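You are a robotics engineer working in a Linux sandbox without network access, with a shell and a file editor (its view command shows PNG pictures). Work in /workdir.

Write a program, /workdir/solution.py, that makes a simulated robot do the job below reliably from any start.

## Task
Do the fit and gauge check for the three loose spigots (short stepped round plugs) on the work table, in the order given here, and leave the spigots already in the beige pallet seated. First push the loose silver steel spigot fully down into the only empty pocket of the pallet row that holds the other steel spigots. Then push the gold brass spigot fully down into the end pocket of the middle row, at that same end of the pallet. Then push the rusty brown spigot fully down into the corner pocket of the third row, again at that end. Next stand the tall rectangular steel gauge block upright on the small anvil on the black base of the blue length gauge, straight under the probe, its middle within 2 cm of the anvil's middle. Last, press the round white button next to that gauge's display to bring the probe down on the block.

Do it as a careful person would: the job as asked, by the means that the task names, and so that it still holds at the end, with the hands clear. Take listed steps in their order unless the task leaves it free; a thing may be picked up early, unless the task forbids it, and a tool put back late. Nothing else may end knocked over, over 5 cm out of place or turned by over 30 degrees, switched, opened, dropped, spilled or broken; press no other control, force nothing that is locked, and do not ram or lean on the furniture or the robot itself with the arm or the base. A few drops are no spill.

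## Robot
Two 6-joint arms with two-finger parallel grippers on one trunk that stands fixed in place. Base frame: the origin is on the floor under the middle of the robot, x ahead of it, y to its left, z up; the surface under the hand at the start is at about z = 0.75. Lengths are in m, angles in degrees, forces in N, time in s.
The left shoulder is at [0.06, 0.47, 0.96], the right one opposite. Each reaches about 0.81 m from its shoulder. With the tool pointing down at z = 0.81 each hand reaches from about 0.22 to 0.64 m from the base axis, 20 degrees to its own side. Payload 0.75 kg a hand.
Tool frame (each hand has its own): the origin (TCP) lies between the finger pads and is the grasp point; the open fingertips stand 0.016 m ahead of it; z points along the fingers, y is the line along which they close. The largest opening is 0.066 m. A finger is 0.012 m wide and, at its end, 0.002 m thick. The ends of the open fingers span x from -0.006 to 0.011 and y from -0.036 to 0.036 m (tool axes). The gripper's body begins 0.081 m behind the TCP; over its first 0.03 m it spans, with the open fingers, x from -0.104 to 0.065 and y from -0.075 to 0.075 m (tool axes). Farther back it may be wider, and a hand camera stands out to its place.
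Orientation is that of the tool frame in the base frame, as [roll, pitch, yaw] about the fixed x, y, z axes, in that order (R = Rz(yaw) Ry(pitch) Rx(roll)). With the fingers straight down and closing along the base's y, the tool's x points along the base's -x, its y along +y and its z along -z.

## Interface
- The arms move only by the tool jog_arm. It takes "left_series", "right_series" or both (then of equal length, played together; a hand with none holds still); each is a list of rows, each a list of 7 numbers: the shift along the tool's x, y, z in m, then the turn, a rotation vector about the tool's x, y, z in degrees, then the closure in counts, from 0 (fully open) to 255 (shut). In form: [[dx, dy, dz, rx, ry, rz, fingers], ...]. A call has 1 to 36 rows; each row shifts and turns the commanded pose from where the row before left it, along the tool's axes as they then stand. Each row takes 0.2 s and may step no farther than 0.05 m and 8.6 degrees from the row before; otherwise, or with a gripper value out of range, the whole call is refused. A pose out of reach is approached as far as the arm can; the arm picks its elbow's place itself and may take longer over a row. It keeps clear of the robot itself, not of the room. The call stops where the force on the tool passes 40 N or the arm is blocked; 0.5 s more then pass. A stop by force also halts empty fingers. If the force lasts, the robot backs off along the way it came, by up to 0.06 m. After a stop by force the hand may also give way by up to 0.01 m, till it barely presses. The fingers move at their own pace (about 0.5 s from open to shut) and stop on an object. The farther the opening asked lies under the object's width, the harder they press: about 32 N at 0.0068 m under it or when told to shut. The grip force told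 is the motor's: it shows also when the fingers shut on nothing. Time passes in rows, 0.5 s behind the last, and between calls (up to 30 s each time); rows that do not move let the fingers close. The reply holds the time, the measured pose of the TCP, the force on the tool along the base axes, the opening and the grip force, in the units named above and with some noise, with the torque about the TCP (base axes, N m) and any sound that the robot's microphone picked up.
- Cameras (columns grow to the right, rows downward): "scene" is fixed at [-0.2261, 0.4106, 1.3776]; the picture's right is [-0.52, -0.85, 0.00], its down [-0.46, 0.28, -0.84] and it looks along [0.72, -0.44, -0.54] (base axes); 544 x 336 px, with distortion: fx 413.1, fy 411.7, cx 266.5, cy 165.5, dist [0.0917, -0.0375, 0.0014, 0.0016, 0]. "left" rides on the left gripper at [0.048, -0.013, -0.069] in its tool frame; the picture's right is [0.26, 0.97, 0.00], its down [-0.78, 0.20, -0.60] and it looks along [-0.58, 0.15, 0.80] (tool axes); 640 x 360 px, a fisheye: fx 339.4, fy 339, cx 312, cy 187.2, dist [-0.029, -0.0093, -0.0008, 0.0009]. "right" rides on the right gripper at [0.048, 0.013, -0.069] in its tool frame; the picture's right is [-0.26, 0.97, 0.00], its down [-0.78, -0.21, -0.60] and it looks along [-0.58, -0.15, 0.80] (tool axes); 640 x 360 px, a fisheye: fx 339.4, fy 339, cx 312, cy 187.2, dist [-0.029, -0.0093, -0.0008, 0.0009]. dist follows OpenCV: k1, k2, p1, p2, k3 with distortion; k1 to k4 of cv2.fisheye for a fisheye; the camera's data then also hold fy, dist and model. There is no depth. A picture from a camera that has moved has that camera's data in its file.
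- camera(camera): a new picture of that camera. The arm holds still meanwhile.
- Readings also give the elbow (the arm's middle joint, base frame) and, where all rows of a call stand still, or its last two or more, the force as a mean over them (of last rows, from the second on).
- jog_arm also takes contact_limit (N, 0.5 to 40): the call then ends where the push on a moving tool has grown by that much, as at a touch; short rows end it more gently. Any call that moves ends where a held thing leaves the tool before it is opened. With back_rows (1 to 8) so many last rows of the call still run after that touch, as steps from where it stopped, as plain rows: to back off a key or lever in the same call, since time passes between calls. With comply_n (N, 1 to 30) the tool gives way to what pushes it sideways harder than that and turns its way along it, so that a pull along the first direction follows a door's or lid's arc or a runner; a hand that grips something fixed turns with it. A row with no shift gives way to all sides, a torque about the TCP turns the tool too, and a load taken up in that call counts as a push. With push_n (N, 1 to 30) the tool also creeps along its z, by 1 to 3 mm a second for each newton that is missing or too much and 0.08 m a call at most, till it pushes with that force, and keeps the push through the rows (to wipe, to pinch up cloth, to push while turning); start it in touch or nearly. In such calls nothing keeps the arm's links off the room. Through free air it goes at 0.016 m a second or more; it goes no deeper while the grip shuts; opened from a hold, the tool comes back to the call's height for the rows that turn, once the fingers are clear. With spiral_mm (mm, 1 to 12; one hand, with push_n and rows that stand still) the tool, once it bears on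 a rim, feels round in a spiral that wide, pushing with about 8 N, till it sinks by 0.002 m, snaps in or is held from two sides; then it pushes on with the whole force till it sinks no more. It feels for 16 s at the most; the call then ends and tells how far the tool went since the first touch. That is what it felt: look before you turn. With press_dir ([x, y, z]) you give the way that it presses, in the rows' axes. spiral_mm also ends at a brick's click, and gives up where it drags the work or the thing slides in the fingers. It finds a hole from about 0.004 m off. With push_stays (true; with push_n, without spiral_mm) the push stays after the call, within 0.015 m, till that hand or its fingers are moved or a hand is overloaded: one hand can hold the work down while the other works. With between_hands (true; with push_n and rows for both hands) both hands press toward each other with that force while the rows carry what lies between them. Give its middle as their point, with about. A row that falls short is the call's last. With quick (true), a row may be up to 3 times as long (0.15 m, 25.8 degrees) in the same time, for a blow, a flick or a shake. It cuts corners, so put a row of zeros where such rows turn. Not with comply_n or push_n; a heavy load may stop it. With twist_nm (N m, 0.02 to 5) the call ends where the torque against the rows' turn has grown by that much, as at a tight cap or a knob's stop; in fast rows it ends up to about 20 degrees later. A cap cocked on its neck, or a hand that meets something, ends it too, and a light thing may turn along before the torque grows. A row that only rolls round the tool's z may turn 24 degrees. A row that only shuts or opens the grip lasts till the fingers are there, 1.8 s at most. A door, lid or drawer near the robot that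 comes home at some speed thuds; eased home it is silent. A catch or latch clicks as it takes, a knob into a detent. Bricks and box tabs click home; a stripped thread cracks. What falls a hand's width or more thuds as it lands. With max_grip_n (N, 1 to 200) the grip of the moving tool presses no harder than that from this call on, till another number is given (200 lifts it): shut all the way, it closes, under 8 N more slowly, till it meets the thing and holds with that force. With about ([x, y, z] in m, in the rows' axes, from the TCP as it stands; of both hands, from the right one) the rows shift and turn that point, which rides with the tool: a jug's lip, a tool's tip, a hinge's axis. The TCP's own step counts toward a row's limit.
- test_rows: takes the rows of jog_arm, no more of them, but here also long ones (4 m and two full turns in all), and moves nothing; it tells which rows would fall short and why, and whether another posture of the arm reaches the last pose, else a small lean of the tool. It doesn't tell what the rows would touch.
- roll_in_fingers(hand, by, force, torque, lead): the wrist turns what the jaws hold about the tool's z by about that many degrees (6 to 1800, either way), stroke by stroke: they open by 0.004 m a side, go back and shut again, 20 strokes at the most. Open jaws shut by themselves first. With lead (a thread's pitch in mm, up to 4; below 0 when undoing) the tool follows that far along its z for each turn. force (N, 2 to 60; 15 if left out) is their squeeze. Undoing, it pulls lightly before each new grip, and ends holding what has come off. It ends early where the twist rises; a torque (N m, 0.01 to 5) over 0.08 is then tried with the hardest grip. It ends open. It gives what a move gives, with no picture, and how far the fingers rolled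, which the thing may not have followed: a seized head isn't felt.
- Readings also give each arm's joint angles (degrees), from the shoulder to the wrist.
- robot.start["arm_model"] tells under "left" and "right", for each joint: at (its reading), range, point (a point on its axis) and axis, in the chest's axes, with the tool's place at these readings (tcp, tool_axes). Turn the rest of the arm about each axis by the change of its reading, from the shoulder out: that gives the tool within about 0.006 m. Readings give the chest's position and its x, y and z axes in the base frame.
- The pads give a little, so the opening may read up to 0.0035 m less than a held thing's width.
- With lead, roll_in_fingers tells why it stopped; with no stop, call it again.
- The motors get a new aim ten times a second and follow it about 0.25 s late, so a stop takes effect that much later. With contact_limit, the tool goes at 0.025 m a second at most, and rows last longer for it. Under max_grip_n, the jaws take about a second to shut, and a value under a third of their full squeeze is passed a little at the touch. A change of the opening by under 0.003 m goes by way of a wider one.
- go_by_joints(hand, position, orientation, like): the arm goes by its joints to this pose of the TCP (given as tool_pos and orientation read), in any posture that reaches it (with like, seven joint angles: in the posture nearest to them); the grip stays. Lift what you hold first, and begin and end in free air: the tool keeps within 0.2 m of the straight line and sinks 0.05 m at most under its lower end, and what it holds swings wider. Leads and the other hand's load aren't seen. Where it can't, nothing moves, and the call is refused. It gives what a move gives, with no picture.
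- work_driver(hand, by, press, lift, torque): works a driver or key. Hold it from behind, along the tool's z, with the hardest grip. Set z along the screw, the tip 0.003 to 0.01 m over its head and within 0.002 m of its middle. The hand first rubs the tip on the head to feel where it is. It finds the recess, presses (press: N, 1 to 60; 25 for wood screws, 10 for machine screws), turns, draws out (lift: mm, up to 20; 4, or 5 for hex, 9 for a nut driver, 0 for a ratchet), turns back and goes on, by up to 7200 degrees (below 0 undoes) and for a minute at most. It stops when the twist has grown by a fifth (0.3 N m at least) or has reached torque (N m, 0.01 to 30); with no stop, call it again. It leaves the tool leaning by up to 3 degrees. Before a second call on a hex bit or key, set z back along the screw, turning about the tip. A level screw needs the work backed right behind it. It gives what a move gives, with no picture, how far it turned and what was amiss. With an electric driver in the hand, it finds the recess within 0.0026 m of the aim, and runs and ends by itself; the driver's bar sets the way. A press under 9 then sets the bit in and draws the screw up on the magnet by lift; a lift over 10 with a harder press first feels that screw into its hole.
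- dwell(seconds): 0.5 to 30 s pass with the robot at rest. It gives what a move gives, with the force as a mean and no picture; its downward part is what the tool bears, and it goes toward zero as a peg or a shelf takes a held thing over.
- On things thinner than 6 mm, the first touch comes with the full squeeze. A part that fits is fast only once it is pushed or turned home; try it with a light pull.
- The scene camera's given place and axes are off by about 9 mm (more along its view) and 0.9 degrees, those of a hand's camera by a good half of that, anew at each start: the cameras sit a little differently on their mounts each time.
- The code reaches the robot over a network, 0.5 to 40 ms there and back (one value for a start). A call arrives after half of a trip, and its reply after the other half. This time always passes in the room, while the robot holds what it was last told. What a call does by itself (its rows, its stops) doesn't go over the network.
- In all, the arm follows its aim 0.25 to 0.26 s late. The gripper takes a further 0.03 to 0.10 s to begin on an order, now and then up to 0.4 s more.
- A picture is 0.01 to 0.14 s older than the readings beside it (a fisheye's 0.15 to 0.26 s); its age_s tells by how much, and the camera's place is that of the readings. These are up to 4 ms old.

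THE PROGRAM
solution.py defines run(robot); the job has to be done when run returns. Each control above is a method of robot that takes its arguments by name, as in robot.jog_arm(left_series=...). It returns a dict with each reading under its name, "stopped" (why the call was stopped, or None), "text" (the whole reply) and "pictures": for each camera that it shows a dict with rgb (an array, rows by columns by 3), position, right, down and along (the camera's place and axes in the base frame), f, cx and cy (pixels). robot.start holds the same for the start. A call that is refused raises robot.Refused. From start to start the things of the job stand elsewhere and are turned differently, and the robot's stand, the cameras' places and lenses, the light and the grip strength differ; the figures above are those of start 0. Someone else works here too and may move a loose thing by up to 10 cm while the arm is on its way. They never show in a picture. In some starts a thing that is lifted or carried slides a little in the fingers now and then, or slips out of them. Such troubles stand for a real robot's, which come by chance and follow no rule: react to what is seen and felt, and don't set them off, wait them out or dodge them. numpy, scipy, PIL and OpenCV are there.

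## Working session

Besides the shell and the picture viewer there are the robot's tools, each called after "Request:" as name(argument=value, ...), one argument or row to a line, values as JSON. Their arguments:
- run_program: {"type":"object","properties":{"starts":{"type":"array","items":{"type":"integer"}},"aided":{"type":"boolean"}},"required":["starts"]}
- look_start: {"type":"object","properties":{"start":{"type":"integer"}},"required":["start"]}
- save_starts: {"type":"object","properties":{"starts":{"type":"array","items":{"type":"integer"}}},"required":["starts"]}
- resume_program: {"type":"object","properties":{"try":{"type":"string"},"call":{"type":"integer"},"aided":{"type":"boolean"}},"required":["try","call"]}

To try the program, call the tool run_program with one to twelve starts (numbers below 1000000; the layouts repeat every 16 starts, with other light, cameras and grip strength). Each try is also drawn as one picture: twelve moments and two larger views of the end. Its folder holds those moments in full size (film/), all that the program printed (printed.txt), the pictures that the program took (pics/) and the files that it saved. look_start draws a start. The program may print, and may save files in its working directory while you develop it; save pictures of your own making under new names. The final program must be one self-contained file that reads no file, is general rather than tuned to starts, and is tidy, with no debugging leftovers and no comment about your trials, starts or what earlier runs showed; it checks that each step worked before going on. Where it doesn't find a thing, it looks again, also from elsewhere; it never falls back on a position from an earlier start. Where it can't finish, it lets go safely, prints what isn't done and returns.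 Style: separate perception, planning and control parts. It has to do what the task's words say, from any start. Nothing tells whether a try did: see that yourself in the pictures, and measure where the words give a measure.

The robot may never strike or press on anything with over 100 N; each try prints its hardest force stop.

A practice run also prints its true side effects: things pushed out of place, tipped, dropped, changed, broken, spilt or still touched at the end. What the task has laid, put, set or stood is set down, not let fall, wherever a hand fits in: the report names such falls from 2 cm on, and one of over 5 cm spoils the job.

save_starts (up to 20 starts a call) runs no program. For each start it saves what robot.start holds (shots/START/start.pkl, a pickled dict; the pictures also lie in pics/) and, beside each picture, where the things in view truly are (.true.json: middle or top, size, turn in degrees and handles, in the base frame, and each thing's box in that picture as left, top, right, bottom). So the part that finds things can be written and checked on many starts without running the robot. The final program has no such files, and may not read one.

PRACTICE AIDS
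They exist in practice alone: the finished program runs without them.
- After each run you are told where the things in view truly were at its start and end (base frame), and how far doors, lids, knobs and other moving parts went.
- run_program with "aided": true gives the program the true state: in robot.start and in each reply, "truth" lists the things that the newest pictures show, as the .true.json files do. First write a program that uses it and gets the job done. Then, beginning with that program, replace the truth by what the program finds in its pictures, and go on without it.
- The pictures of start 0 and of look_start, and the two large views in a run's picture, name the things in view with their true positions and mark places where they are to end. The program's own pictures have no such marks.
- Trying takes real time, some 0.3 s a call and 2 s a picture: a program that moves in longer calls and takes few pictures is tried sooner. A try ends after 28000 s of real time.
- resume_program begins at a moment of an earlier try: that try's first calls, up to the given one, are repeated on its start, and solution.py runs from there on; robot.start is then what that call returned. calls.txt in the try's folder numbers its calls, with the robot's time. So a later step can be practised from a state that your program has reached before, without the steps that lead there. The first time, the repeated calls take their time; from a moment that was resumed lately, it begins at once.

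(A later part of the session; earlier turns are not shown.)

View /workdir/v/scene0.png

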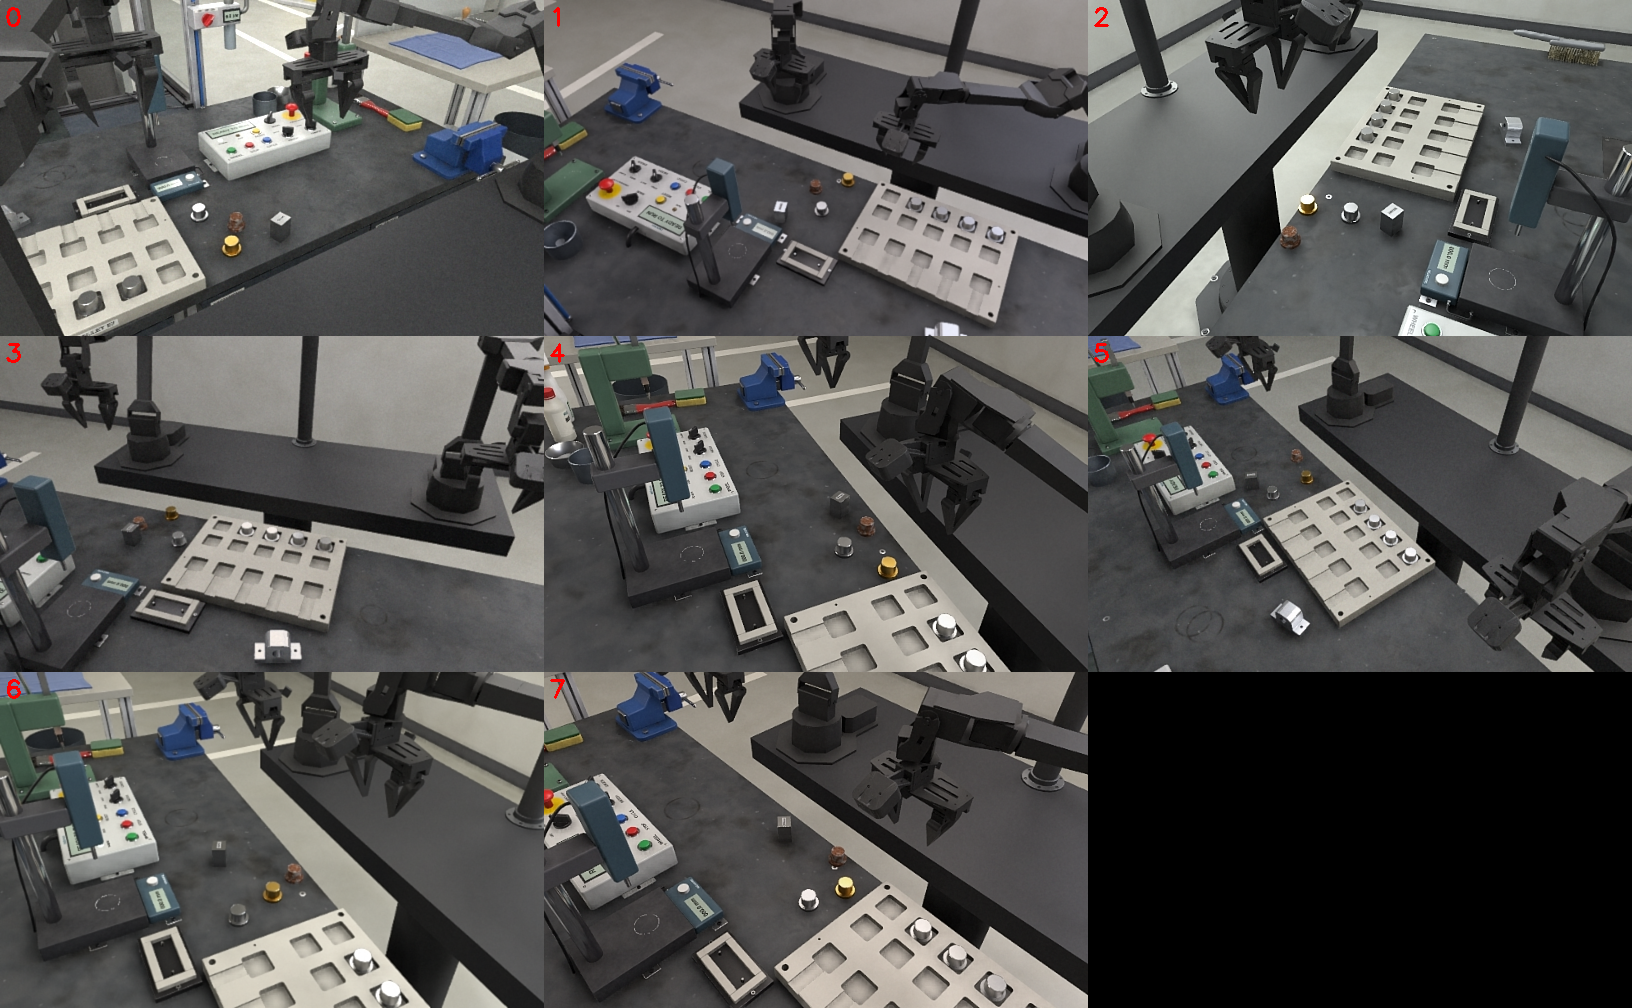

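View /workdir/v/scene1.png

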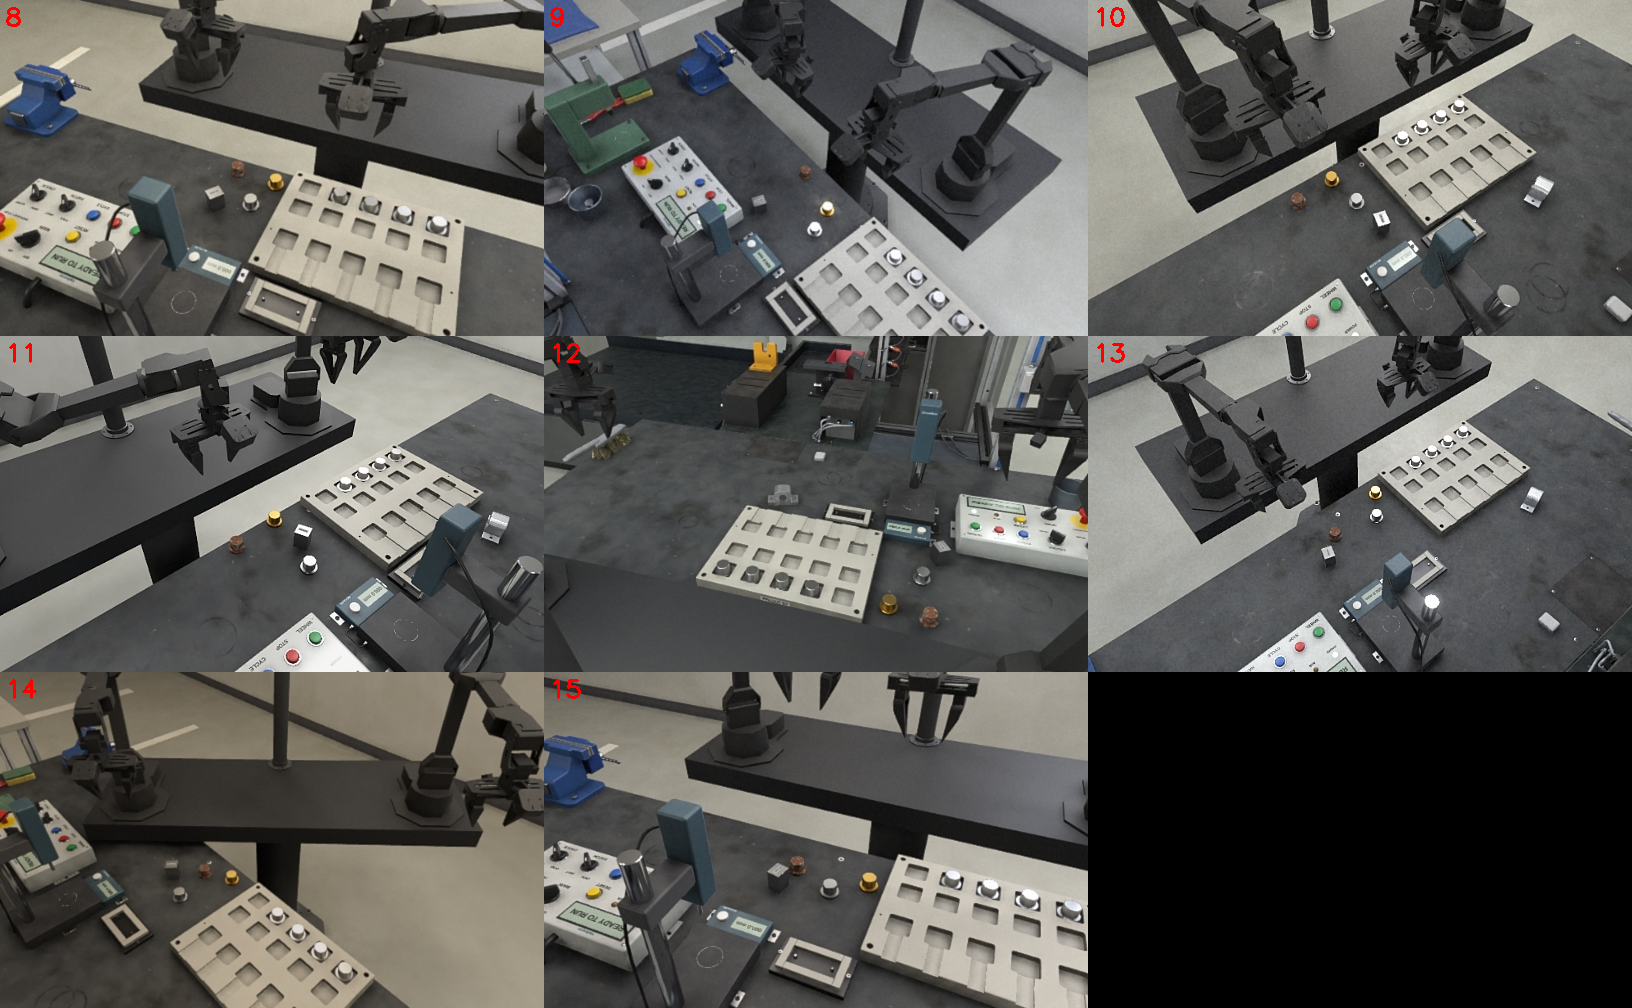

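View /workdir/v/right0.png

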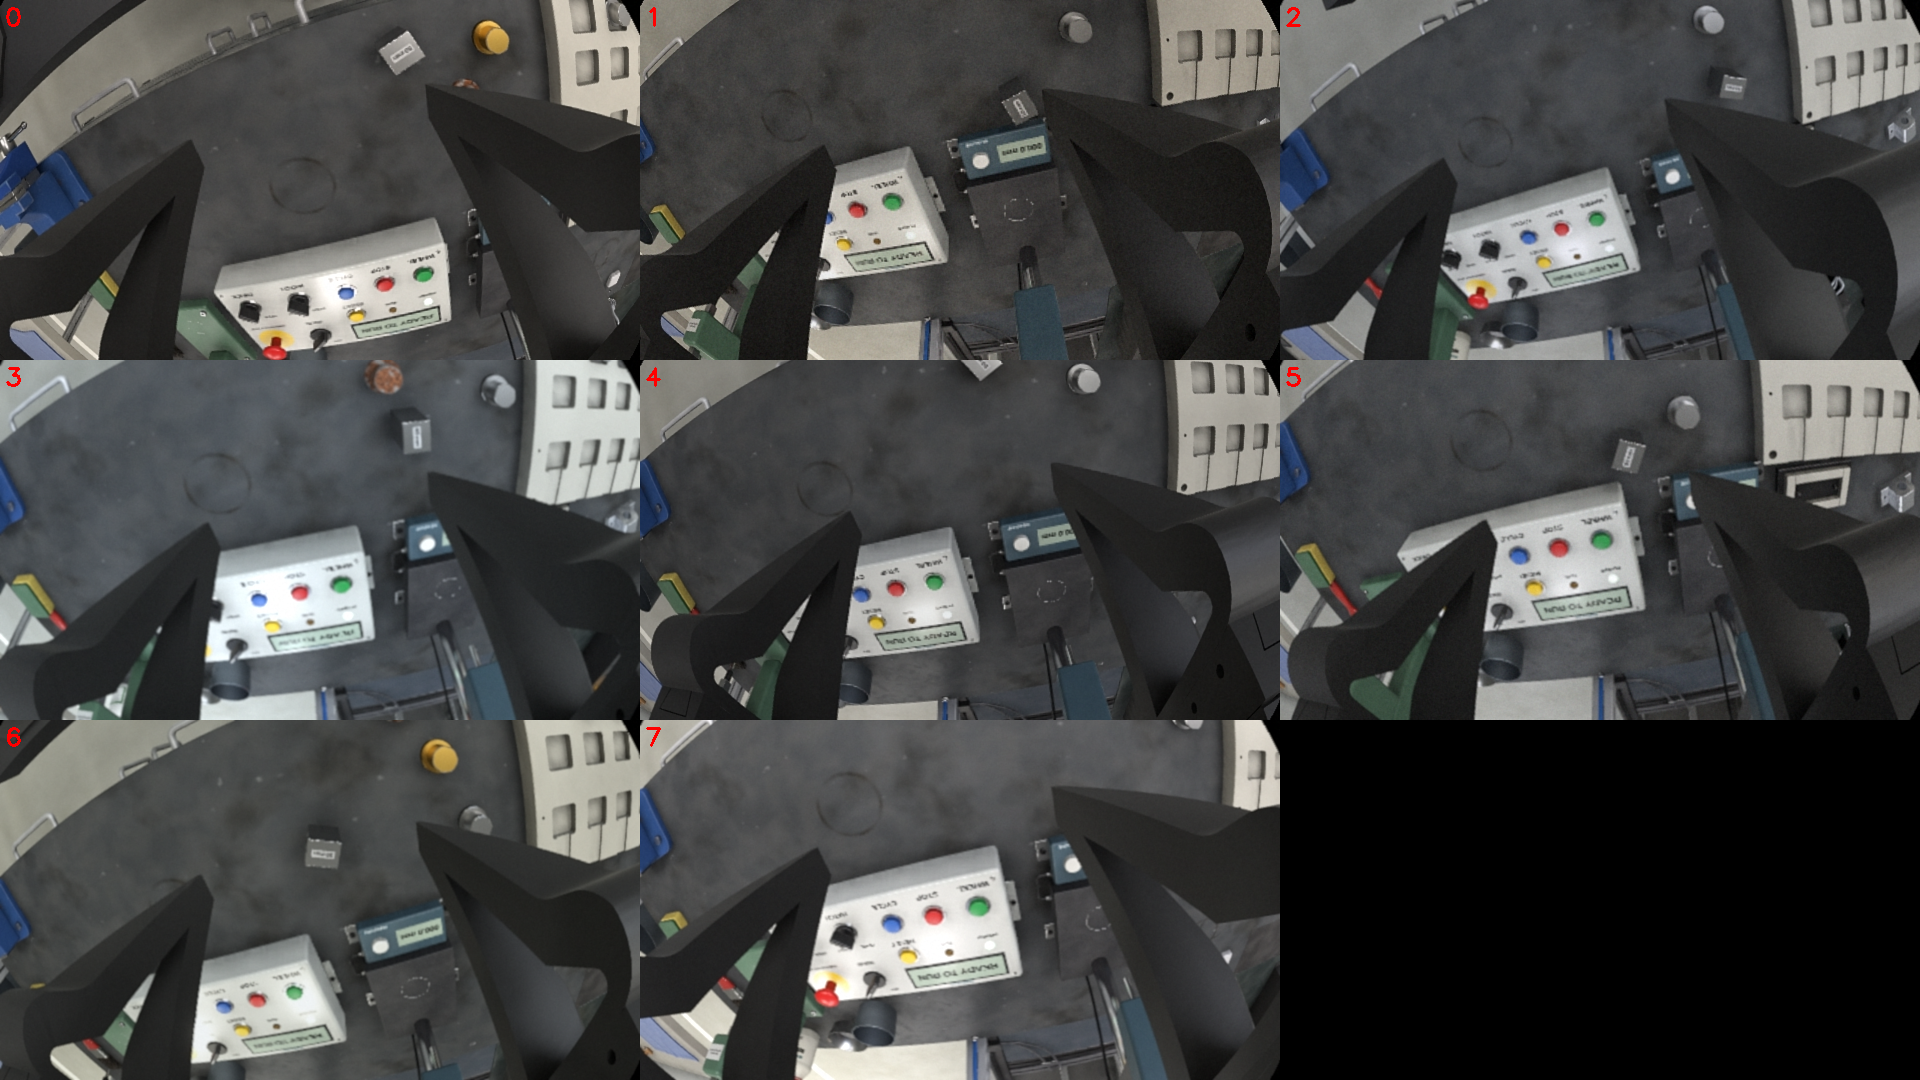

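View /workdir/v/left0.png

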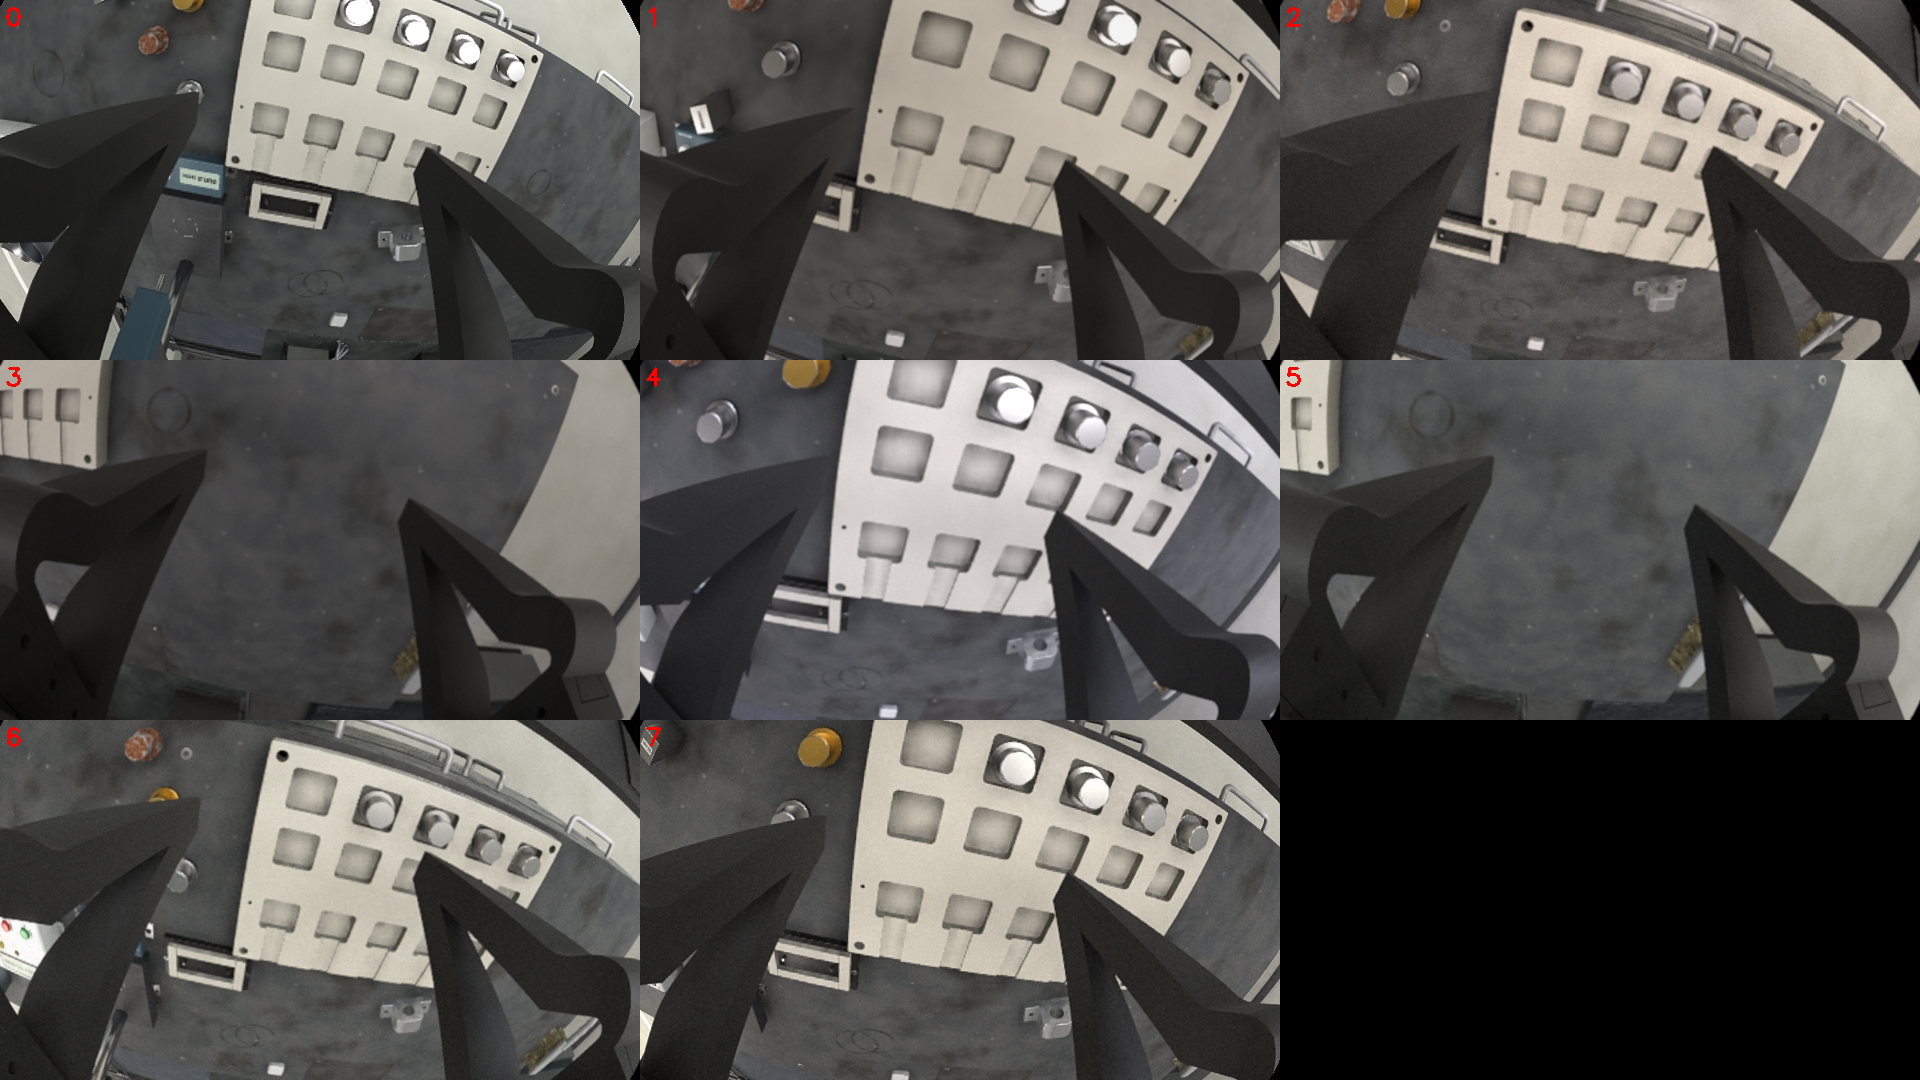

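```bash
cd /workdir; cat > solution.py <<'E'
import numpy as np, pickle, time
from scipy.spatial.transform import Rotation as Rot
def pose(r,h): return np.array(r[h+'_tool_pos']), Rot.from_euler('xyz',r[h+'_orientation'],degrees=True).as_matrix()
def run(robot):
    h='left'
    def show(tag,r):
        print(tag,r['clock'],r[h+'_tool_pos'],r[h+'_orientation'],r[h+'_ft_force'],r[h+'_joint angles'],r[h+'_finger_gap'],r['stopped'],list(r['pictures']))
    show('start',robot.start)
    t=time.time()
    r=robot.jog_arm(left_series=[[0,0,0,0,0,0,0]]); show('zero',r); print(r['text']); print(r.keys()); print(time.time()-t)
    for i in range(2):
        r=robot.jog_arm(left_series=[[0,0,0,0,0,0,0]]); show('zero',r)
    r=robot.jog_arm(left_series=[[0,0,0.02,0,0,0,0]]*5); show('down .1',r)
    r=robot.dwell(seconds=1); show('dwell',r); print(r['text'])
    r=robot.jog_arm(left_series=[[0,0,0,0,0,0,0]]); show('zero',r)
    for i in range(4):
        r=robot.jog_arm(left_series=[[0.001,0,0,0,0,0,0]]); show('x 1mm',r)
    for i in range(4):
        r=robot.jog_arm(left_series=[[0,0.002,0,0,0,0,0]]); show('y 2mm',r)
    for i in range(4):
        r=robot.jog_arm(left_series=[[0,0,-0.002,0,0,0,0]]); show('z -2mm',r)
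    r=robot.camera(camera='left'); print(r['text']); print(r.keys())
    r=robot.test_rows(left_series=[[-0.4,0,0,0,0,0,0]]); print(r)
    r=robot.test_rows(left_series=[[-0.05,0,0,0,0,0,0]]); print(r)
    print([a for a in dir(robot) if not a.startswith('_')])
E
```

```text
(no output)
```

Request:
run_program(
  starts=[0],
  aided=true,
)

```text
start 0: the program ran to its end; ended at 15 s after 21 calls; force stops 0; side effects: none; picture: runs/002_start0/film.png
truly, at the start (base frame, m): steel spigot middle [0.478, 0.162, 0.765], turned 145.0 degrees; fifth front pallet pocket top [0.327, 0.284, 0.767], turned -91.0 degrees; brass spigot middle [0.343, 0.148, 0.765], turned -75.0 degrees; fifth middle pallet pocket top [0.395, 0.283, 0.767], turned -91.0 degrees; rusty spigot middle [0.406, 0.104, 0.765], turned -72.0 degrees; fifth back pallet pocket top [0.489, 0.281, 0.767], turned -91.0 degrees; gauge block middle [0.329, 0.036, 0.775], turned -71.0 degrees; gauge anvil top [0.7, 0.165, 0.785], turned -90.0 degrees; white measure button middle [0.606, 0.13, 0.776], slid to -0.0 (shut 0.0, open 0.004); steel spigot middle [0.326, 0.356, 0.783], turned -89.0 degrees; steel spigot middle [0.331, 0.428, 0.783], turned -91.0 degrees; parts pallet middle [0.43, 0.426, 0.765], turned -91.0 degrees; steel spigot middle [0.333, 0.499, 0.783], turned -91.0 degrees; red stop button middle [0.615, -0.05, 0.814], slid to -0.0 (shut 0.0, open 0.004); green wheel button middle [0.615, 0.005, 0.814], slid to -0.0 (shut 0.0, open 0.004); gauge probe middle [0.7, 0.165, 0.975], slid to 0.0 (shut 0.0, open 0.11)
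truly, at the end (base frame, m): steel spigot middle [0.478, 0.162, 0.765], turned 145.0 degrees; fifth front pallet pocket top [0.327, 0.284, 0.767], turned -91.0 degrees; brass spigot middle [0.343, 0.148, 0.765], turned -75.0 degrees; fifth middle pallet pocket top [0.395, 0.283, 0.767], turned -91.0 degrees; rusty spigot middle [0.406, 0.104, 0.765], turned -72.0 degrees; fifth back pallet pocket top [0.489, 0.281, 0.767], turned -91.0 degrees; gauge block middle [0.329, 0.036, 0.775], turned -71.0 degrees; gauge anvil top [0.7, 0.165, 0.785], turned -90.0 degrees; white measure button middle [0.606, 0.13, 0.776], slid to -0.0 (shut 0.0, open 0.004); steel spigot middle [0.326, 0.356, 0.783], turned -89.0 degrees; steel spigot middle [0.331, 0.428, 0.783], turned -91.0 degrees; parts pallet middle [0.43, 0.426, 0.765], turned -91.0 degrees; steel spigot middle [0.333, 0.499, 0.783], turned -91.0 degrees; steel spigot middle [0.331, 0.575, 0.783], turned -92.0 degrees; gauge probe middle [0.7, 0.165, 0.975], slid to 0.0 (shut 0.0, open 0.11); red stop button middle [0.615, -0.05, 0.814], slid to -0.0 (shut 0.0, open 0.004)
truly, parts that move: white measure button slides from 0 (shut) to 4 (open) mm: -0 at the start, -0 to -0 on the way, -0 at the end; red stop button slides from 0 (shut) to 4 (open) mm: -0 at the start, -0 to -0 on the way, -0 at the end; green wheel button slides from 0 (shut) to 4 (open) mm: -0 at the start, -0 to -0 on the way, -0 at the end; gauge probe slides from 0 (shut) to 110 (open) mm: 0 at the start, 0 to 0 on the way, 0 at the end
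stop button', 'centre': [0.615, -0.05, 0.814], 'handles': [[0.615, -0.05, 0.819]], 'moves': 'slides', 'axis': [0.0, 0.0, -1.0], 'now': -0.0, 'shut_open': [0.0, 0.004]}], 'pictures': {}}
{'stopped': None, 'text': 'every row is in reach', 'every row is in reach': '', 'truth': [{'name': 'steel spigot', 'centre': [0.478, 0.162, 0.765], 'size': [0.04, 0.04, 0.03], 'yaw': 145.0, 'tilt': 0, 'foot_top_z': [0.75, 0.78]}, {'name': 'fifth front pallet pocket', 'top': [0.327, 0.284, 0.767], 'size': [0.046, 0.046], 'yaw': -91.0}, {'name': 'brass spigot', 'centre': [0.343, 0.148, 0.765], 'size': [0.04, 0.04, 0.03], 'yaw': -75.0, 'tilt': 0, 'foot_top_z': [0.75, 0.78]}, {'name': 'fifth middle pallet pocket', 'top': [0.395, 0.283, 0.767], 'size': [0.046, 0.046], 'yaw': -91.0}, {'name': 'rusty spigot', 'centre': [0.406, 0.104, 0.765], 'size': [0.04, 0.04, 0.03], 'yaw': -72.0, 'tilt': 0, 'foot_top_z': [0.75, 0.78]}, {'name': 'fifth back pallet pocket', 'top': [0.489, 0.281, 0.767], 'size': [0.046, 0.046], 'yaw': -91.0}, {'name': 'gauge block', 'centre': [0.329, 0.036, 0.775], 'size': [0.035, 0.03, 0.05], 'yaw': -71.0, 'tilt': 0, 'foot_top_z': [0.75, 0.8]}, {'name': 'gauge anvil', 'top': [0.7, 0.165, 0.785], 'size': [0.032, 0.032], 'yaw': -90.0}, {'name': 'white measure button', 'centre': [0.606, 0.13, 0.776], 'handles': [[0.606, 0.13, 0.781]], 'moves': 'slides', 'axis': [0.0, 0.0, -1.0], 'now': -0.0, 'shut_open': [0.0, 0.004]}, {'name': 'steel spigot', 'centre': [0.326, 0.356, 0.783], 'size': [0.04, 0.04, 0.03], 'yaw': -89.0, 'tilt': 0, 'foot_top_z': [0.768, 0.798]}, {'name': 'steel spigot', 'centre': [0.331, 0.428, 0.783], 'size': [0.04, 0.04, 0.03], 'yaw': -91.0, 'tilt': 0, 'foot_top_z': [0.768, 0.798]}, {'name': 'parts pallet', 'centre': [0.43, 0.426, 0.765], 'size': [0.39, 0.29, 0.03],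 'yaw': -91.0, 'tilt': 0, 'foot_top_z': [0.75, 0.78]}, {'name': 'steel spigot', 'centre': [0.333, 0.499, 0.783], 'size': [0.04, 0.04, 0.03], 'yaw': -91.0, 'tilt': 0, 'foot_top_z': [0.768, 0.798]}, {'name': 'steel spigot', 'centre': [0.331, 0.575, 0.783], 'size': [0.04, 0.04, 0.03], 'yaw': -92.0, 'tilt': 0, 'foot_top_z': [0.768, 0.798]}, {'name': 'gauge probe', 'centre': [0.7, 0.165, 0.975], 'moves': 'slides', 'axis': [0.0, 0.0, -1.0], 'now': 0.0, 'shut_open': [0.0, 0.11]}, {'name': 'red stop button', 'centre': [0.615, -0.05, 0.814], 'handles': [[0.615, -0.05, 0.819]], 'moves': 'slides', 'axis': [0.0, 0.0, -1.0], 'now': -0.0, 'shut_open': [0.0, 0.004]}], 'pictures': {}}
['Refused', 'start']
```

```bash
cd /workdir; ls -R runs/002_start0 | head -40; cut -c1-420 runs/002_start0/printed.txt; cat runs/002_start0/calls.txt | cut -c1-200 | head -8
```

```text
runs/002_start0:
calls.txt
film
film.png
pics
printed.txt
solution.py

runs/002_start0/film:
00_0s.png
01_0s.png
02_5s.png
03_5s.png
04_5s.png
05_5s.png
06_10s.png
07_10s.png
08_10s.png
09_10s.png
10_15s.png
11_15s.png

runs/002_start0/pics:
000_left.json
000_left.png
000_right.json
000_right.png
000_scene.json
000_scene.png
021_left.json
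021_left.png
start 0.0 [0.3521, 0.3143, 1.1141] [179.9, -0.4, -180.0] [0.6, -0.4, 0.8] [28.0, -4.3, 0.0, 84.7, 0.1, 100.1, 28.0] 0.0661 None ['scene', 'right', 'left']
zero 0.8 [0.352, 0.3144, 1.1141] [179.9, -0.4, -180.0] [2.9, -3.1, 3.4] [28.0, -4.3, 0.0, 84.7, 0.1, 100.1, 28.0] 0.0661 None []
clock: 0.8
left_tool_pos: [0.352, 0.3144, 1.1141]
left_orientation: [179.9, -0.4, -180.0]
left_ft_force: [2.9, -3.1, 3.4]
left_mean force: [2.5, -1.74, 2.93]
left_torque: [0.14, 0.17, 0.01]
left_finger_gap: 0.0661
left_gripper_force: 0.0
left_joint angles: [28.0, -4.3, 0.0, 84.7, 0.1, 100.1, 28.0]
left_elbow: [0.092, 0.453, 1.2639]
right_tool_pos: [0.2894, -0.0184, 1.0447]
right_orientation: [-179.3, -0.3, -179.9]
right_ft_force: [2.9, 5.6, 2.9]
right_mean force: [2.16, 3.98, 2.58]
right_torque: [-0.09, 0.14, 0.05]
right_finger_gap: 0.0661
right_gripper_force: 0.1
right_joint angles: [63.1, 34.0, 0.0, 42.7, 0.0, 104.0, 62.9]
right_elbow: [0.158, -0.276, 1.1749]
left joints allow a turn about the tool's z of: [200.0, -140.0]
chest position: [0.0001, -0.0, 0.9601]
chest axes: [[1.0, 0.0, 0.0], [0.0, 1.0, 0.0], [0.0, 0.0, 1.0]]
dict_keys(['stopped', 'text', 'clock', 'left_tool_pos', 'left_orientation', 'left_ft_force', 'left_mean force', 'left_torque', 'left_finger_gap', 'left_gripper_force', 'left_joint angles', 'left_elbow', 'right_tool_pos', 'right_orientation', 'right_ft_force', 'right_mean force', 'right_torque', 'right_finger_gap', 'right_gripper_force', 'right_joint angles', 'right_elbow', "left joints allow a turn about the tool's z
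1.228635549545288
zero 1.5 [0.352, 0.3144, 1.114] [179.9, -0.5, -180.0] [3.2, -1.1, 3.9] [28.0, -4.3, 0.0, 84.7, 0.1, 100.1, 28.0] 0.0661 None []
zero 2.2 [0.352, 0.3145, 1.1139] [179.9, -0.5, -180.0] [3.7, -2.4, 4.0] [28.0, -4.3, 0.0, 84.7, 0.1, 100.1, 28.0] 0.0661 None []
down .1 3.7 [0.3523, 0.3137, 1.0159] [179.9, -0.4, -180.0] [8.2, -2.6, 6.3] [28.1, -4.3, 0.0, 103.5, 0.1, 81.2, 28.0] 0.0661 None []
dwell 5.2 [0.3517, 0.3138, 1.0145] [179.9, -0.5, -180.0] [6.9, -3.3, 5.8] [28.1, -4.3, 0.0, 103.8, 0.1, 81.0, 28.0] 0.0661 None []
clock: 5.2
left_tool_pos: [0.3517, 0.3138, 1.0145]
left_orientation: [179.9, -0.5, -180.0]
left_ft_force: [6.9, -3.3, 5.8]
left_mean force: [7.89, -3.51, 6.02]
left_torque: [0.22, 0.37, 0.0]
left_finger_gap: 0.0661
left_gripper_force: 0.1
left_joint angles: [28.1, -4.3, 0.0, 103.8, 0.1, 81.0, 28.0]
left_elbow: [0.092, 0.453, 1.2639]
right_tool_pos: [0.2893, -0.0185, 1.0445]
right_orientation: [-179.3, -0.3, -179.8]
right_ft_force: [1.7, 4.8, 2.4]
right_mean force: [2.9, 5.08, 2.84]
right_torque: [-0.07, 0.11, 0.03]
right_finger_gap: 0.0661
right_gripper_force: 0.0
right_joint angles: [63.1, 34.0, 0.0, 42.8, -0.1, 104.0, 62.9]
right_elbow: [0.158, -0.276, 1.1749]
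chest position: [0.0001, -0.0, 0.9601]
chest axes: [[1.0, 0.0, 0.0], [0.0, 1.0, 0.0], [0.0, 0.0, 1.0]]
zero 6.0 [0.3516, 0.3138, 1.0144] [179.9, -0.5, -180.0] [6.8, -3.1, 5.8] [28.1, -4.3, 0.0, 103.9, 0.1, 81.0, 28.0] 0.0661 None []
x 1mm 6.7 [0.3513, 0.3139, 1.014] [179.8, -0.5, -180.0] [9.5, -4.9, 5.7] [28.1, -4.4, 0.0, 103.9, 0.1, 81.0, 28.0] 0.0661 None []
x 1mm 7.4 [0.351, 0.3141, 1.0136] [179.8, -0.6, 180.0] [10.5, -4.8, 4.2] [28.1, -4.4, 0.0, 104.0, 0.1, 81.0, 28.0] 0.0661 None []
x 1mm 8.2 [0.3509, 0.3142, 1.0135] [179.8, -0.6, 180.0] [9.5, -4.5, 4.9] [28.1, -4.4, 0.0, 104.0, 0.1, 81.0, 28.0] 0.0661 None []
x 1mm 8.9 [0.3501, 0.3146, 1.0123] [179.7, -0.8, -180.0] [11.9, -5.0, 4.9] [28.1, -4.4, 0.0, 104.3, 0.1, 81.0, 28.0] 0.0661 None []
y 2mm 9.6 [0.349, 0.315, 1.0112] [179.6, -1.0, 180.0] [13.7, -6.6, 5.1] [28.1, -4.4, 0.0, 104.5, 0.1, 81.0, 28.0] 0.0661 None []
y 2mm 10.3 [0.3489, 0.3167, 1.0103] [179.5, -1.2, -180.0] [14.3, -8.7, 5.3] [27.9, -4.4, 0.0, 104.7, 0.1, 81.0, 27.8] 0.0661 None []
y 2mm 11.1 [0.349, 0.3186, 1.01] [179.5, -1.2, -180.0] [14.8, -8.3, 5.1] [27.6, -4.6, 0.0, 104.9, 0.1, 81.0, 27.5] 0.0661 None []
y 2mm 11.8 [0.3487, 0.3204, 1.0101] [179.5, -1.2, -180.0] [13.4, -7.9, 4.5] [27.3, -4.7, 0.0, 105.1, 0.1, 80.9, 27.2] 0.0661 None []
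z -2mm 12.5 [0.3488, 0.3209, 1.0103] [179.5, -1.2, 179.9] [8.8, -6.3, -0.8] [27.2, -4.8, 0.0, 105.1, 0.1, 80.9, 27.1] 0.0661 None []
z -2mm 13.2 [0.348, 0.3221, 1.0108] [179.4, -1.4, 179.9] [4.7, -3.4, -5.3] [27.1, -4.9, 0.0, 105.1, 0.1, 81.3, 27.0] 0.0661 None []
z -2mm 13.9 [0.3472, 0.3225, 1.0116] [179.4, -1.5, 179.9] [1.9, -0.9, -7.6] [27.1, -5.0, 0.0, 105.1, 0.1, 81.6, 27.0] 0.0661 None []
z -2mm 14.7 [0.3467, 0.3229, 1.0124] [179.3, -1.7, 179.9] [-0.4, -2.2, -9.2] [27.1, -5.0, 0.0, 105.0, 0.1, 81.9, 27.0] 0.0661 None []
taken
dict_keys(['stopped', 'text', 'taken', 'truth', 'pictures'])
{'stopped': None, 'text': 'left hand would fall short: row 1 (row 1: the arm is stretched; short by 0.162 m and 0.0 degrees; no clear posture reaches the last pose from here)', 'left hand would fall short': 'row 1 (row 1: the arm is stretched; short by 0.162 m and 0.0 degrees; no clear posture reaches the last pose from here)', 'truth': [{'name': 'steel spigot', 'centre': [0.478, 0.162, 0.765], 'size': [0.04, 0.04, 0
{'stopped': None, 'text': 'every row is in reach', 'every row is in reach': '', 'truth': [{'name': 'steel spigot', 'centre': [0.478, 0.162, 0.765], 'size': [0.04, 0.04, 0.03], 'yaw': 145.0, 'tilt': 0, 'foot_top_z': [0.75, 0.78]}, {'name': 'fifth front pallet pocket', 'top': [0.327, 0.284, 0.767], 'size': [0.046, 0.046], 'yaw': -91.0}, {'name': 'brass spigot', 'centre': [0.343, 0.148, 0.765], 'size': [0.04, 0.04, 0.03
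['Refused', 'start']
1 0.8 s jog_arm
2 1.5 s jog_arm
3 2.2 s jog_arm
4 3.7 s jog_arm
5 5.2 s dwell
6 6.0 s jog_arm
7 6.7 s jog_arm
8 7.4 s jog_arm
```

```bash
mkdir -p /workdir/dev && cd /workdir/dev && cat > kin.py <<'E'
import numpy as np
from scipy.spatial.transform import Rotation as Rot
D=np.pi/180
def Rz(a): c,s=np.cos(a),np.sin(a); return np.array([[c,-s,0],[s,c,0],[0,0,1.]])
def Ry(a): c,s=np.cos(a),np.sin(a); return np.array([[c,0,s],[0,1.,0],[-s,0,c]])
SH={'left':np.array([0.06,0.47,0.96]),'right':np.array([0.06,-0.47,0.96])}
L1=np.hypot(.06,.3); A0=np.arctan2(.06,.3); L2=.3; L3=.2
LIM=np.array([[-175,175],[-104,70],[2,178],[-175,175],[-105,126],[-175,175]])*D
def fk(h,a):
    R1=Rz(a[0]); R3=R1@Ry(a[1]+a[2]); R=R3@Rz(a[3])@Ry(a[4])@Rz(a[5])
    return SH[h]+R1@Ry(a[1])@[.06,0,.3]+R3[:,2]*L2+R[:,2]*L3, R
def ik(h,p,R):
    w=p-L3*R[:,2]-SH[h]; a1=np.arctan2(w[1],w[0]); r=np.hypot(w[0],w[1]); d=np.hypot(r,w[2])
    c=(d*d-L1*L1-L2*L2)/(2*L1*L2)
    if abs(c)>1: return None
    b=np.arccos(c); up=np.arctan2(r,w[2])-np.arctan2(L2*np.sin(b),L1+L2*c)
    a2=up-A0; a3=b+A0
    M=(Rz(a1)@Ry(a2+a3)).T@R
    a5=np.arccos(np.clip(M[2,2],-1,1)); a4=np.arctan2(M[1,2],M[0,2]); a6=np.arctan2(M[2,1],-M[2,0])
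    if abs(a4)>100*D:
        a5=-a5; a4-=np.sign(a4)*np.pi; a6-=np.sign(a6)*np.pi
    return np.array([a1,a2,a3,a4,a5,a6])
def toolR(az,tilt,roll=0): return Rz(az*D)@Ry(np.pi-tilt*D)@Rz(roll*D)
def pose(r,h): return np.array(r[h+'_tool_pos']), Rot.from_euler('xyz',r[h+'_orientation'],degrees=True).as_matrix()
def joints(r,h):
    q=np.array(r[h+'_joint angles'])[[0,1,3,4,5,6]]*D
    return q*([-1,1,1,-1,1,-1] if h=='left' else 1)
E
cat > explib.py <<'E'
import pickle
class Ex:
    def __init__(s,robot):
        s.robot=robot; s.r=robot.start; s.log=[]
        s.cmd={h:(pose(s.r,h)[0],toolR(0,0)) for h in SH}; s.grip={h:0 for h in SH}
        s.rec('start',None)
    def rec(s,tag,h,**k):
        r={a:b for a,b in s.r.items() if a not in('text',)}
        s.log.append(dict(tag=tag,hand=h,cmd=dict(s.cmd),r=r,**k))
    def rows(s,h,p,R,step=0.035,turn=7,hold=1):
        p0,R0=s.cmd[h]; rv=Rot.from_matrix(R0.T@R).as_rotvec()
        n=max(1,int(np.ceil(max(np.linalg.norm(p-p0)/step,np.linalg.norm(rv)/D/turn))))
        out=[]
        for i in range(n):
            Ri=R0@Rot.from_rotvec(rv*i/n).as_matrix()
            out.append([*map(float,Ri.T@(p-p0)/n),*map(float,rv/n/D),s.grip[h]])
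        return out+[[0,0,0,0,0,0,s.grip[h]]]*hold
    def move(s,h,p,R,tag='move',step=0.035,hold=2,**kw):
        p=np.array(p,float); rows=s.rows(h,p,R,step,hold=hold)
        for i in range(0,len(rows),36):
            s.r=s.robot.jog_arm(**{h+'_series':rows[i:i+36]},**kw)
        s.cmd[h]=(p,R); s.rec(tag,h)
        if s.r['stopped']: print(tag,'STOPPED',s.r['stopped'])
        return s.r
    def setgrip(s,h,g,**kw):
        s.grip[h]=g; s.r=s.robot.jog_arm(**{h+'_series':[[0,0,0,0,0,0,g]]*3},**kw); s.rec('grip',h); return s.r
    def pic(s,c,tag='pic'):
        r=s.robot.camera(camera=c); s.rec(tag,c,pic=r['pictures'][c],truth=r.get('truth')); return r['pictures'][c]
    def save(s): pickle.dump(s.log,open('log.pkl','wb'))
E
cat > e1.py <<'E'
def run(robot):
    x=Ex(robot); h='left'
    P=[((0.33,0.30,1.0),0,0),((0.30,0.40,0.95),0,0),((0.33,0.284,0.90),0,0),((0.327,0.284,0.85),0,0),((0.327,0.284,0.82),0,0),
       ((0.40,0.284,0.85),-30,0),((0.489,0.281,0.83),-30,15),((0.489,0.281,0.86),-30,30),((0.42,0.42,0.88),0,0),((0.33,0.42,0.85),0,0),
       ((0.343,0.148,0.90),-40,0),((0.343,0.148,0.83),-40,0),((0.343,0.148,0.80),-40,0),((0.343,0.148,0.86),-40,0),
       ((0.406,0.104,0.82),-40,10),((0.478,0.162,0.82),-30,20),((0.478,0.162,0.88),-30,20),
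       ((0.329,0.036,0.90),-60,0),((0.329,0.036,0.84),-60,20),((0.31,0.07,0.85),-60,45),((0.45,0.15,0.95),-20,10),
       ((0.54,0.165,0.90),0,10),((0.57,0.165,0.86),0,25),((0.58,0.165,0.86),0,50),((0.55,0.25,0.9),-30,55),((0.62,0.32,0.9),-60,50),((0.45,0.2,0.95),0,45)]
    x.move('right',(0.3,-0.3,1.05),toolR(0,0))
    for p,az,t in P:
        r=x.move(h,p,toolR(az,t)); x.pic(h)
        a=ik(h,*x.cmd[h]); b=ik(h,*pose(r,h))
        print(p,az,t,np.round((pose(r,h)[0]-p)*1e3,1),np.round((b-a)/D,2),np.round(b/D),np.round((joints(r,h)-b)/D,2),r[h+'_mean force'])
    x.pic('scene')
    x.save()
E
cat kin.py explib.py e1.py > ../solution.py
```

```text
(no output)
```

Request:
run_program(
  starts=[0],
)

```text
start 0: the program crashed; ended at 36 s after 41 calls; force stops 0; side effects: none; picture: runs/003_start0/film.png
truly, at the start (base frame, m): steel spigot middle [0.478, 0.162, 0.765], turned 145.0 degrees; fifth front pallet pocket top [0.327, 0.284, 0.767], turned -91.0 degrees; brass spigot middle [0.343, 0.148, 0.765], turned -75.0 degrees; fifth middle pallet pocket top [0.395, 0.283, 0.767], turned -91.0 degrees; rusty spigot middle [0.406, 0.104, 0.765], turned -72.0 degrees; fifth back pallet pocket top [0.489, 0.281, 0.767], turned -91.0 degrees; gauge block middle [0.329, 0.036, 0.775], turned -71.0 degrees; gauge anvil top [0.7, 0.165, 0.785], turned -90.0 degrees; white measure button middle [0.606, 0.13, 0.776], slid to -0.0 (shut 0.0, open 0.004); steel spigot middle [0.326, 0.356, 0.783], turned -89.0 degrees; steel spigot middle [0.331, 0.428, 0.783], turned -91.0 degrees; parts pallet middle [0.43, 0.426, 0.765], turned -91.0 degrees; steel spigot middle [0.333, 0.499, 0.783], turned -91.0 degrees; red stop button middle [0.615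, -0.05, 0.814], slid to -0.0 (shut 0.0, open 0.004); green wheel button middle [0.615, 0.005, 0.814], slid to -0.0 (shut 0.0, open 0.004); gauge probe middle [0.7, 0.165, 0.975], slid to 0.0 (shut 0.0, open 0.11)
truly, at the end (base frame, m): steel spigot middle [0.478, 0.162, 0.765], turned 145.0 degrees; fifth front pallet pocket top [0.327, 0.284, 0.767], turned -91.0 degrees; brass spigot middle [0.343, 0.148, 0.765], turned -75.0 degrees; fifth middle pallet pocket top [0.395, 0.283, 0.767], turned -91.0 degrees; rusty spigot middle [0.406, 0.104, 0.765], turned -72.0 degrees; fifth back pallet pocket top [0.489, 0.281, 0.767], turned -91.0 degrees; gauge block middle [0.329, 0.036, 0.775], turned -71.0 degrees; gauge anvil top [0.7, 0.165, 0.785], turned -90.0 degrees; white measure button middle [0.606, 0.13, 0.776], slid to -0.0 (shut 0.0, open 0.004); third table drawer middle [0.42, 0.026, 0.63], slid to 0.0 (shut 0.0, open 0.34); steel spigot middle [0.326, 0.356, 0.783], turned -89.0 degrees; red stop button middle [0.615, -0.05, 0.814], slid to -0.0 (shut 0.0, open 0.004); vice jaw middle [0.289, -0.54, 0.82], slid to 0.0 (shut 0.0, open 0.08); blue cycle button middle [0.615, -0.105, 0.814], slid to -0.0 (shut 0.0, open 0.004); vice screw bar middle [0.215, -0.54, 0.796], turned to 0.0 degrees (shut 0.0, open 200.0); steel spigot middle [0.331, 0.428, 0.783], turned -91.0 degrees
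truly, parts that move: white measure button slides from 0 (shut) to 4 (open) mm: -0 at the start, -0 to -0 on the way, -0 at the end; red stop button slides from 0 (shut) to 4 (open) mm: -0 at the start, -0 to -0 on the way, -0 at the end; green wheel button slides from 0 (shut) to 4 (open) mm: -0 at the start, -0 to -0 on the way, -0 at the end; gauge probe slides from 0 (shut) to 110 (open) mm: 0 at the start, 0 to 0 on the way, 0 at the end; vice jaw slides from 0 (shut) to 80 (open) mm: 0 at the start, 0 to 0 on the way, 0 at the end; vice screw bar turns from 0 (shut) to 200 (open) degrees: 0 at the start, 0 to 0 on the way, 0 at the end; chuck switch turns from 0 (shut) to 90 (open) degrees: 0 at the start, 0 to 0 on the way, 0 at the end; second table drawer slides from 0 (shut) to 340 (open) mm: 0 at the start, 0 to 0 on the way, 0 at the end
 [15.07, -7.09, -4.8]
(0.42, 0.42, 0.88) 0 0 [-6.6 -2.3 -9.2] [-0.23  1.21  0.39 -0.59  0.56  0.39] [ -8.  11. 113.  -1.  57.  -8.] [ 0.04  0.11 -0.06 -0.01 -0.01  0.01] [-1.56, -0.05, -9.52]
(0.33, 0.42, 0.85) 0 0 [-0.7 -1.  -2.3] [ 0.1   1.03 -0.7  -0.62  1.01  0.52] [-10.   1. 134.  -1.  47. -10.] [-0.    0.11 -0.16  0.02  0.1   0.07] [13.63, -1.11, -3.7]
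(0.343, 0.148, 0.9) -40 0 [-1.8  4.2  0.8] [ 0.2  -0.75  1.   -0.02 -0.15 -0.29] [-48.  18.  96.  -0.  66.  -9.] [-0.01  0.15 -0.13  0.02  0.08  0.08] [-10.28, 11.88, -2.09]
(0.343, 0.148, 0.83) -40 0 [0.6 0.3 7.1] [ 0.07 -0.84 -0.19  0.04  0.83 -0.15] [-49.  25. 100.   0.  55.  -9.] [ 0.02  0.19 -0.14 -0.04  0.05  0.14] [3.61, -2.79, 5.79]
(0.343, 0.148, 0.8) -40 0 [0.7 0.6 6.5] [ 0.12 -0.82 -0.09  0.02  0.81  0.1 ] [-49.  28. 101.   0.  51.  -9.] [-0.03  0.13 -0.07 -0.02 -0.06  0.08] [2.38, -4.07, 5.87]
(0.343, 0.148, 0.86) -40 0 [ -4.9   6.5 -15.3] [0.07 1.6  0.79 0.04 0.04 0.05] [-49.  24.  99.   0.  59.  -9.] [ 0.02  0.12 -0.13 -0.04  0.07  0.14] [-1.42, 2.73, -8.72]
(0.406, 0.104, 0.82) -40 10 [-4.   2.5 -0.8] [-0.12 -0.41  0.87 -0.08  0.03  0.03] [-47.  33.  90.   2.  48.  -8.] [ 0.01  0.13 -0.17 -0.08  0.15  0.18] [-9.36, 9.94, 3.03]
(0.478, 0.162, 0.82) -30 20 [ -3.7  -0.5 -11. ] [-0.28  1.35 -0.3  -0.12  0.35 -0.02] [-38.  33.  94.   4.  35. -11.] [ 0.03  0.13 -0.21 -0.03  0.15  0.11] [10.95, -9.24, -1.9]
(0.478, 0.162, 0.88) -30 20 [ -6.6   2.9 -21.9] [-0.19  2.03  0.61 -0.01  0.07 -0.19] [-38.  28.  92.   4.  43. -10.] [ 0.04  0.08 -0.07 -0.06  0.06  0.07] [-2.8, 1.3, -8.78]
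(0.329, 0.036, 0.9) -60 0 [1.1 3.8 0. ] [ 0.24  0.03 -0.05  0.23  0.81 -0.11] [-58.  35.  69.   0.  77.   2.] [-0.03  0.1  -0.07 -0.03 -0.03  0.02] [-11.49, 18.84, -2.62]
(0.329, 0.036, 0.84) -60 20 [ -1.9   3.  -14.8] [-0.02  1.9  -0.56  0.11  0.86  0.  ] [-58.  30.  96.  -1.  37.   3.] [-0.05  0.14 -0.07  0.1   0.01 -0.02] [9.44, -16.39, -5.8]
Traceback (most recent call last):
  File "solution.py", line 69, in run
    print(p,az,t,np.round((pose(r,h)[0]-p)*1e3,1),np.round((b-a)/D,2),np.round(b/D),np.round((joints(r,h)-b)/D,2),r[h+'_mean force'])
                                                                                                                  ~^^^^^^^^^^^^^^^^^
KeyError: 'left_mean force'
```

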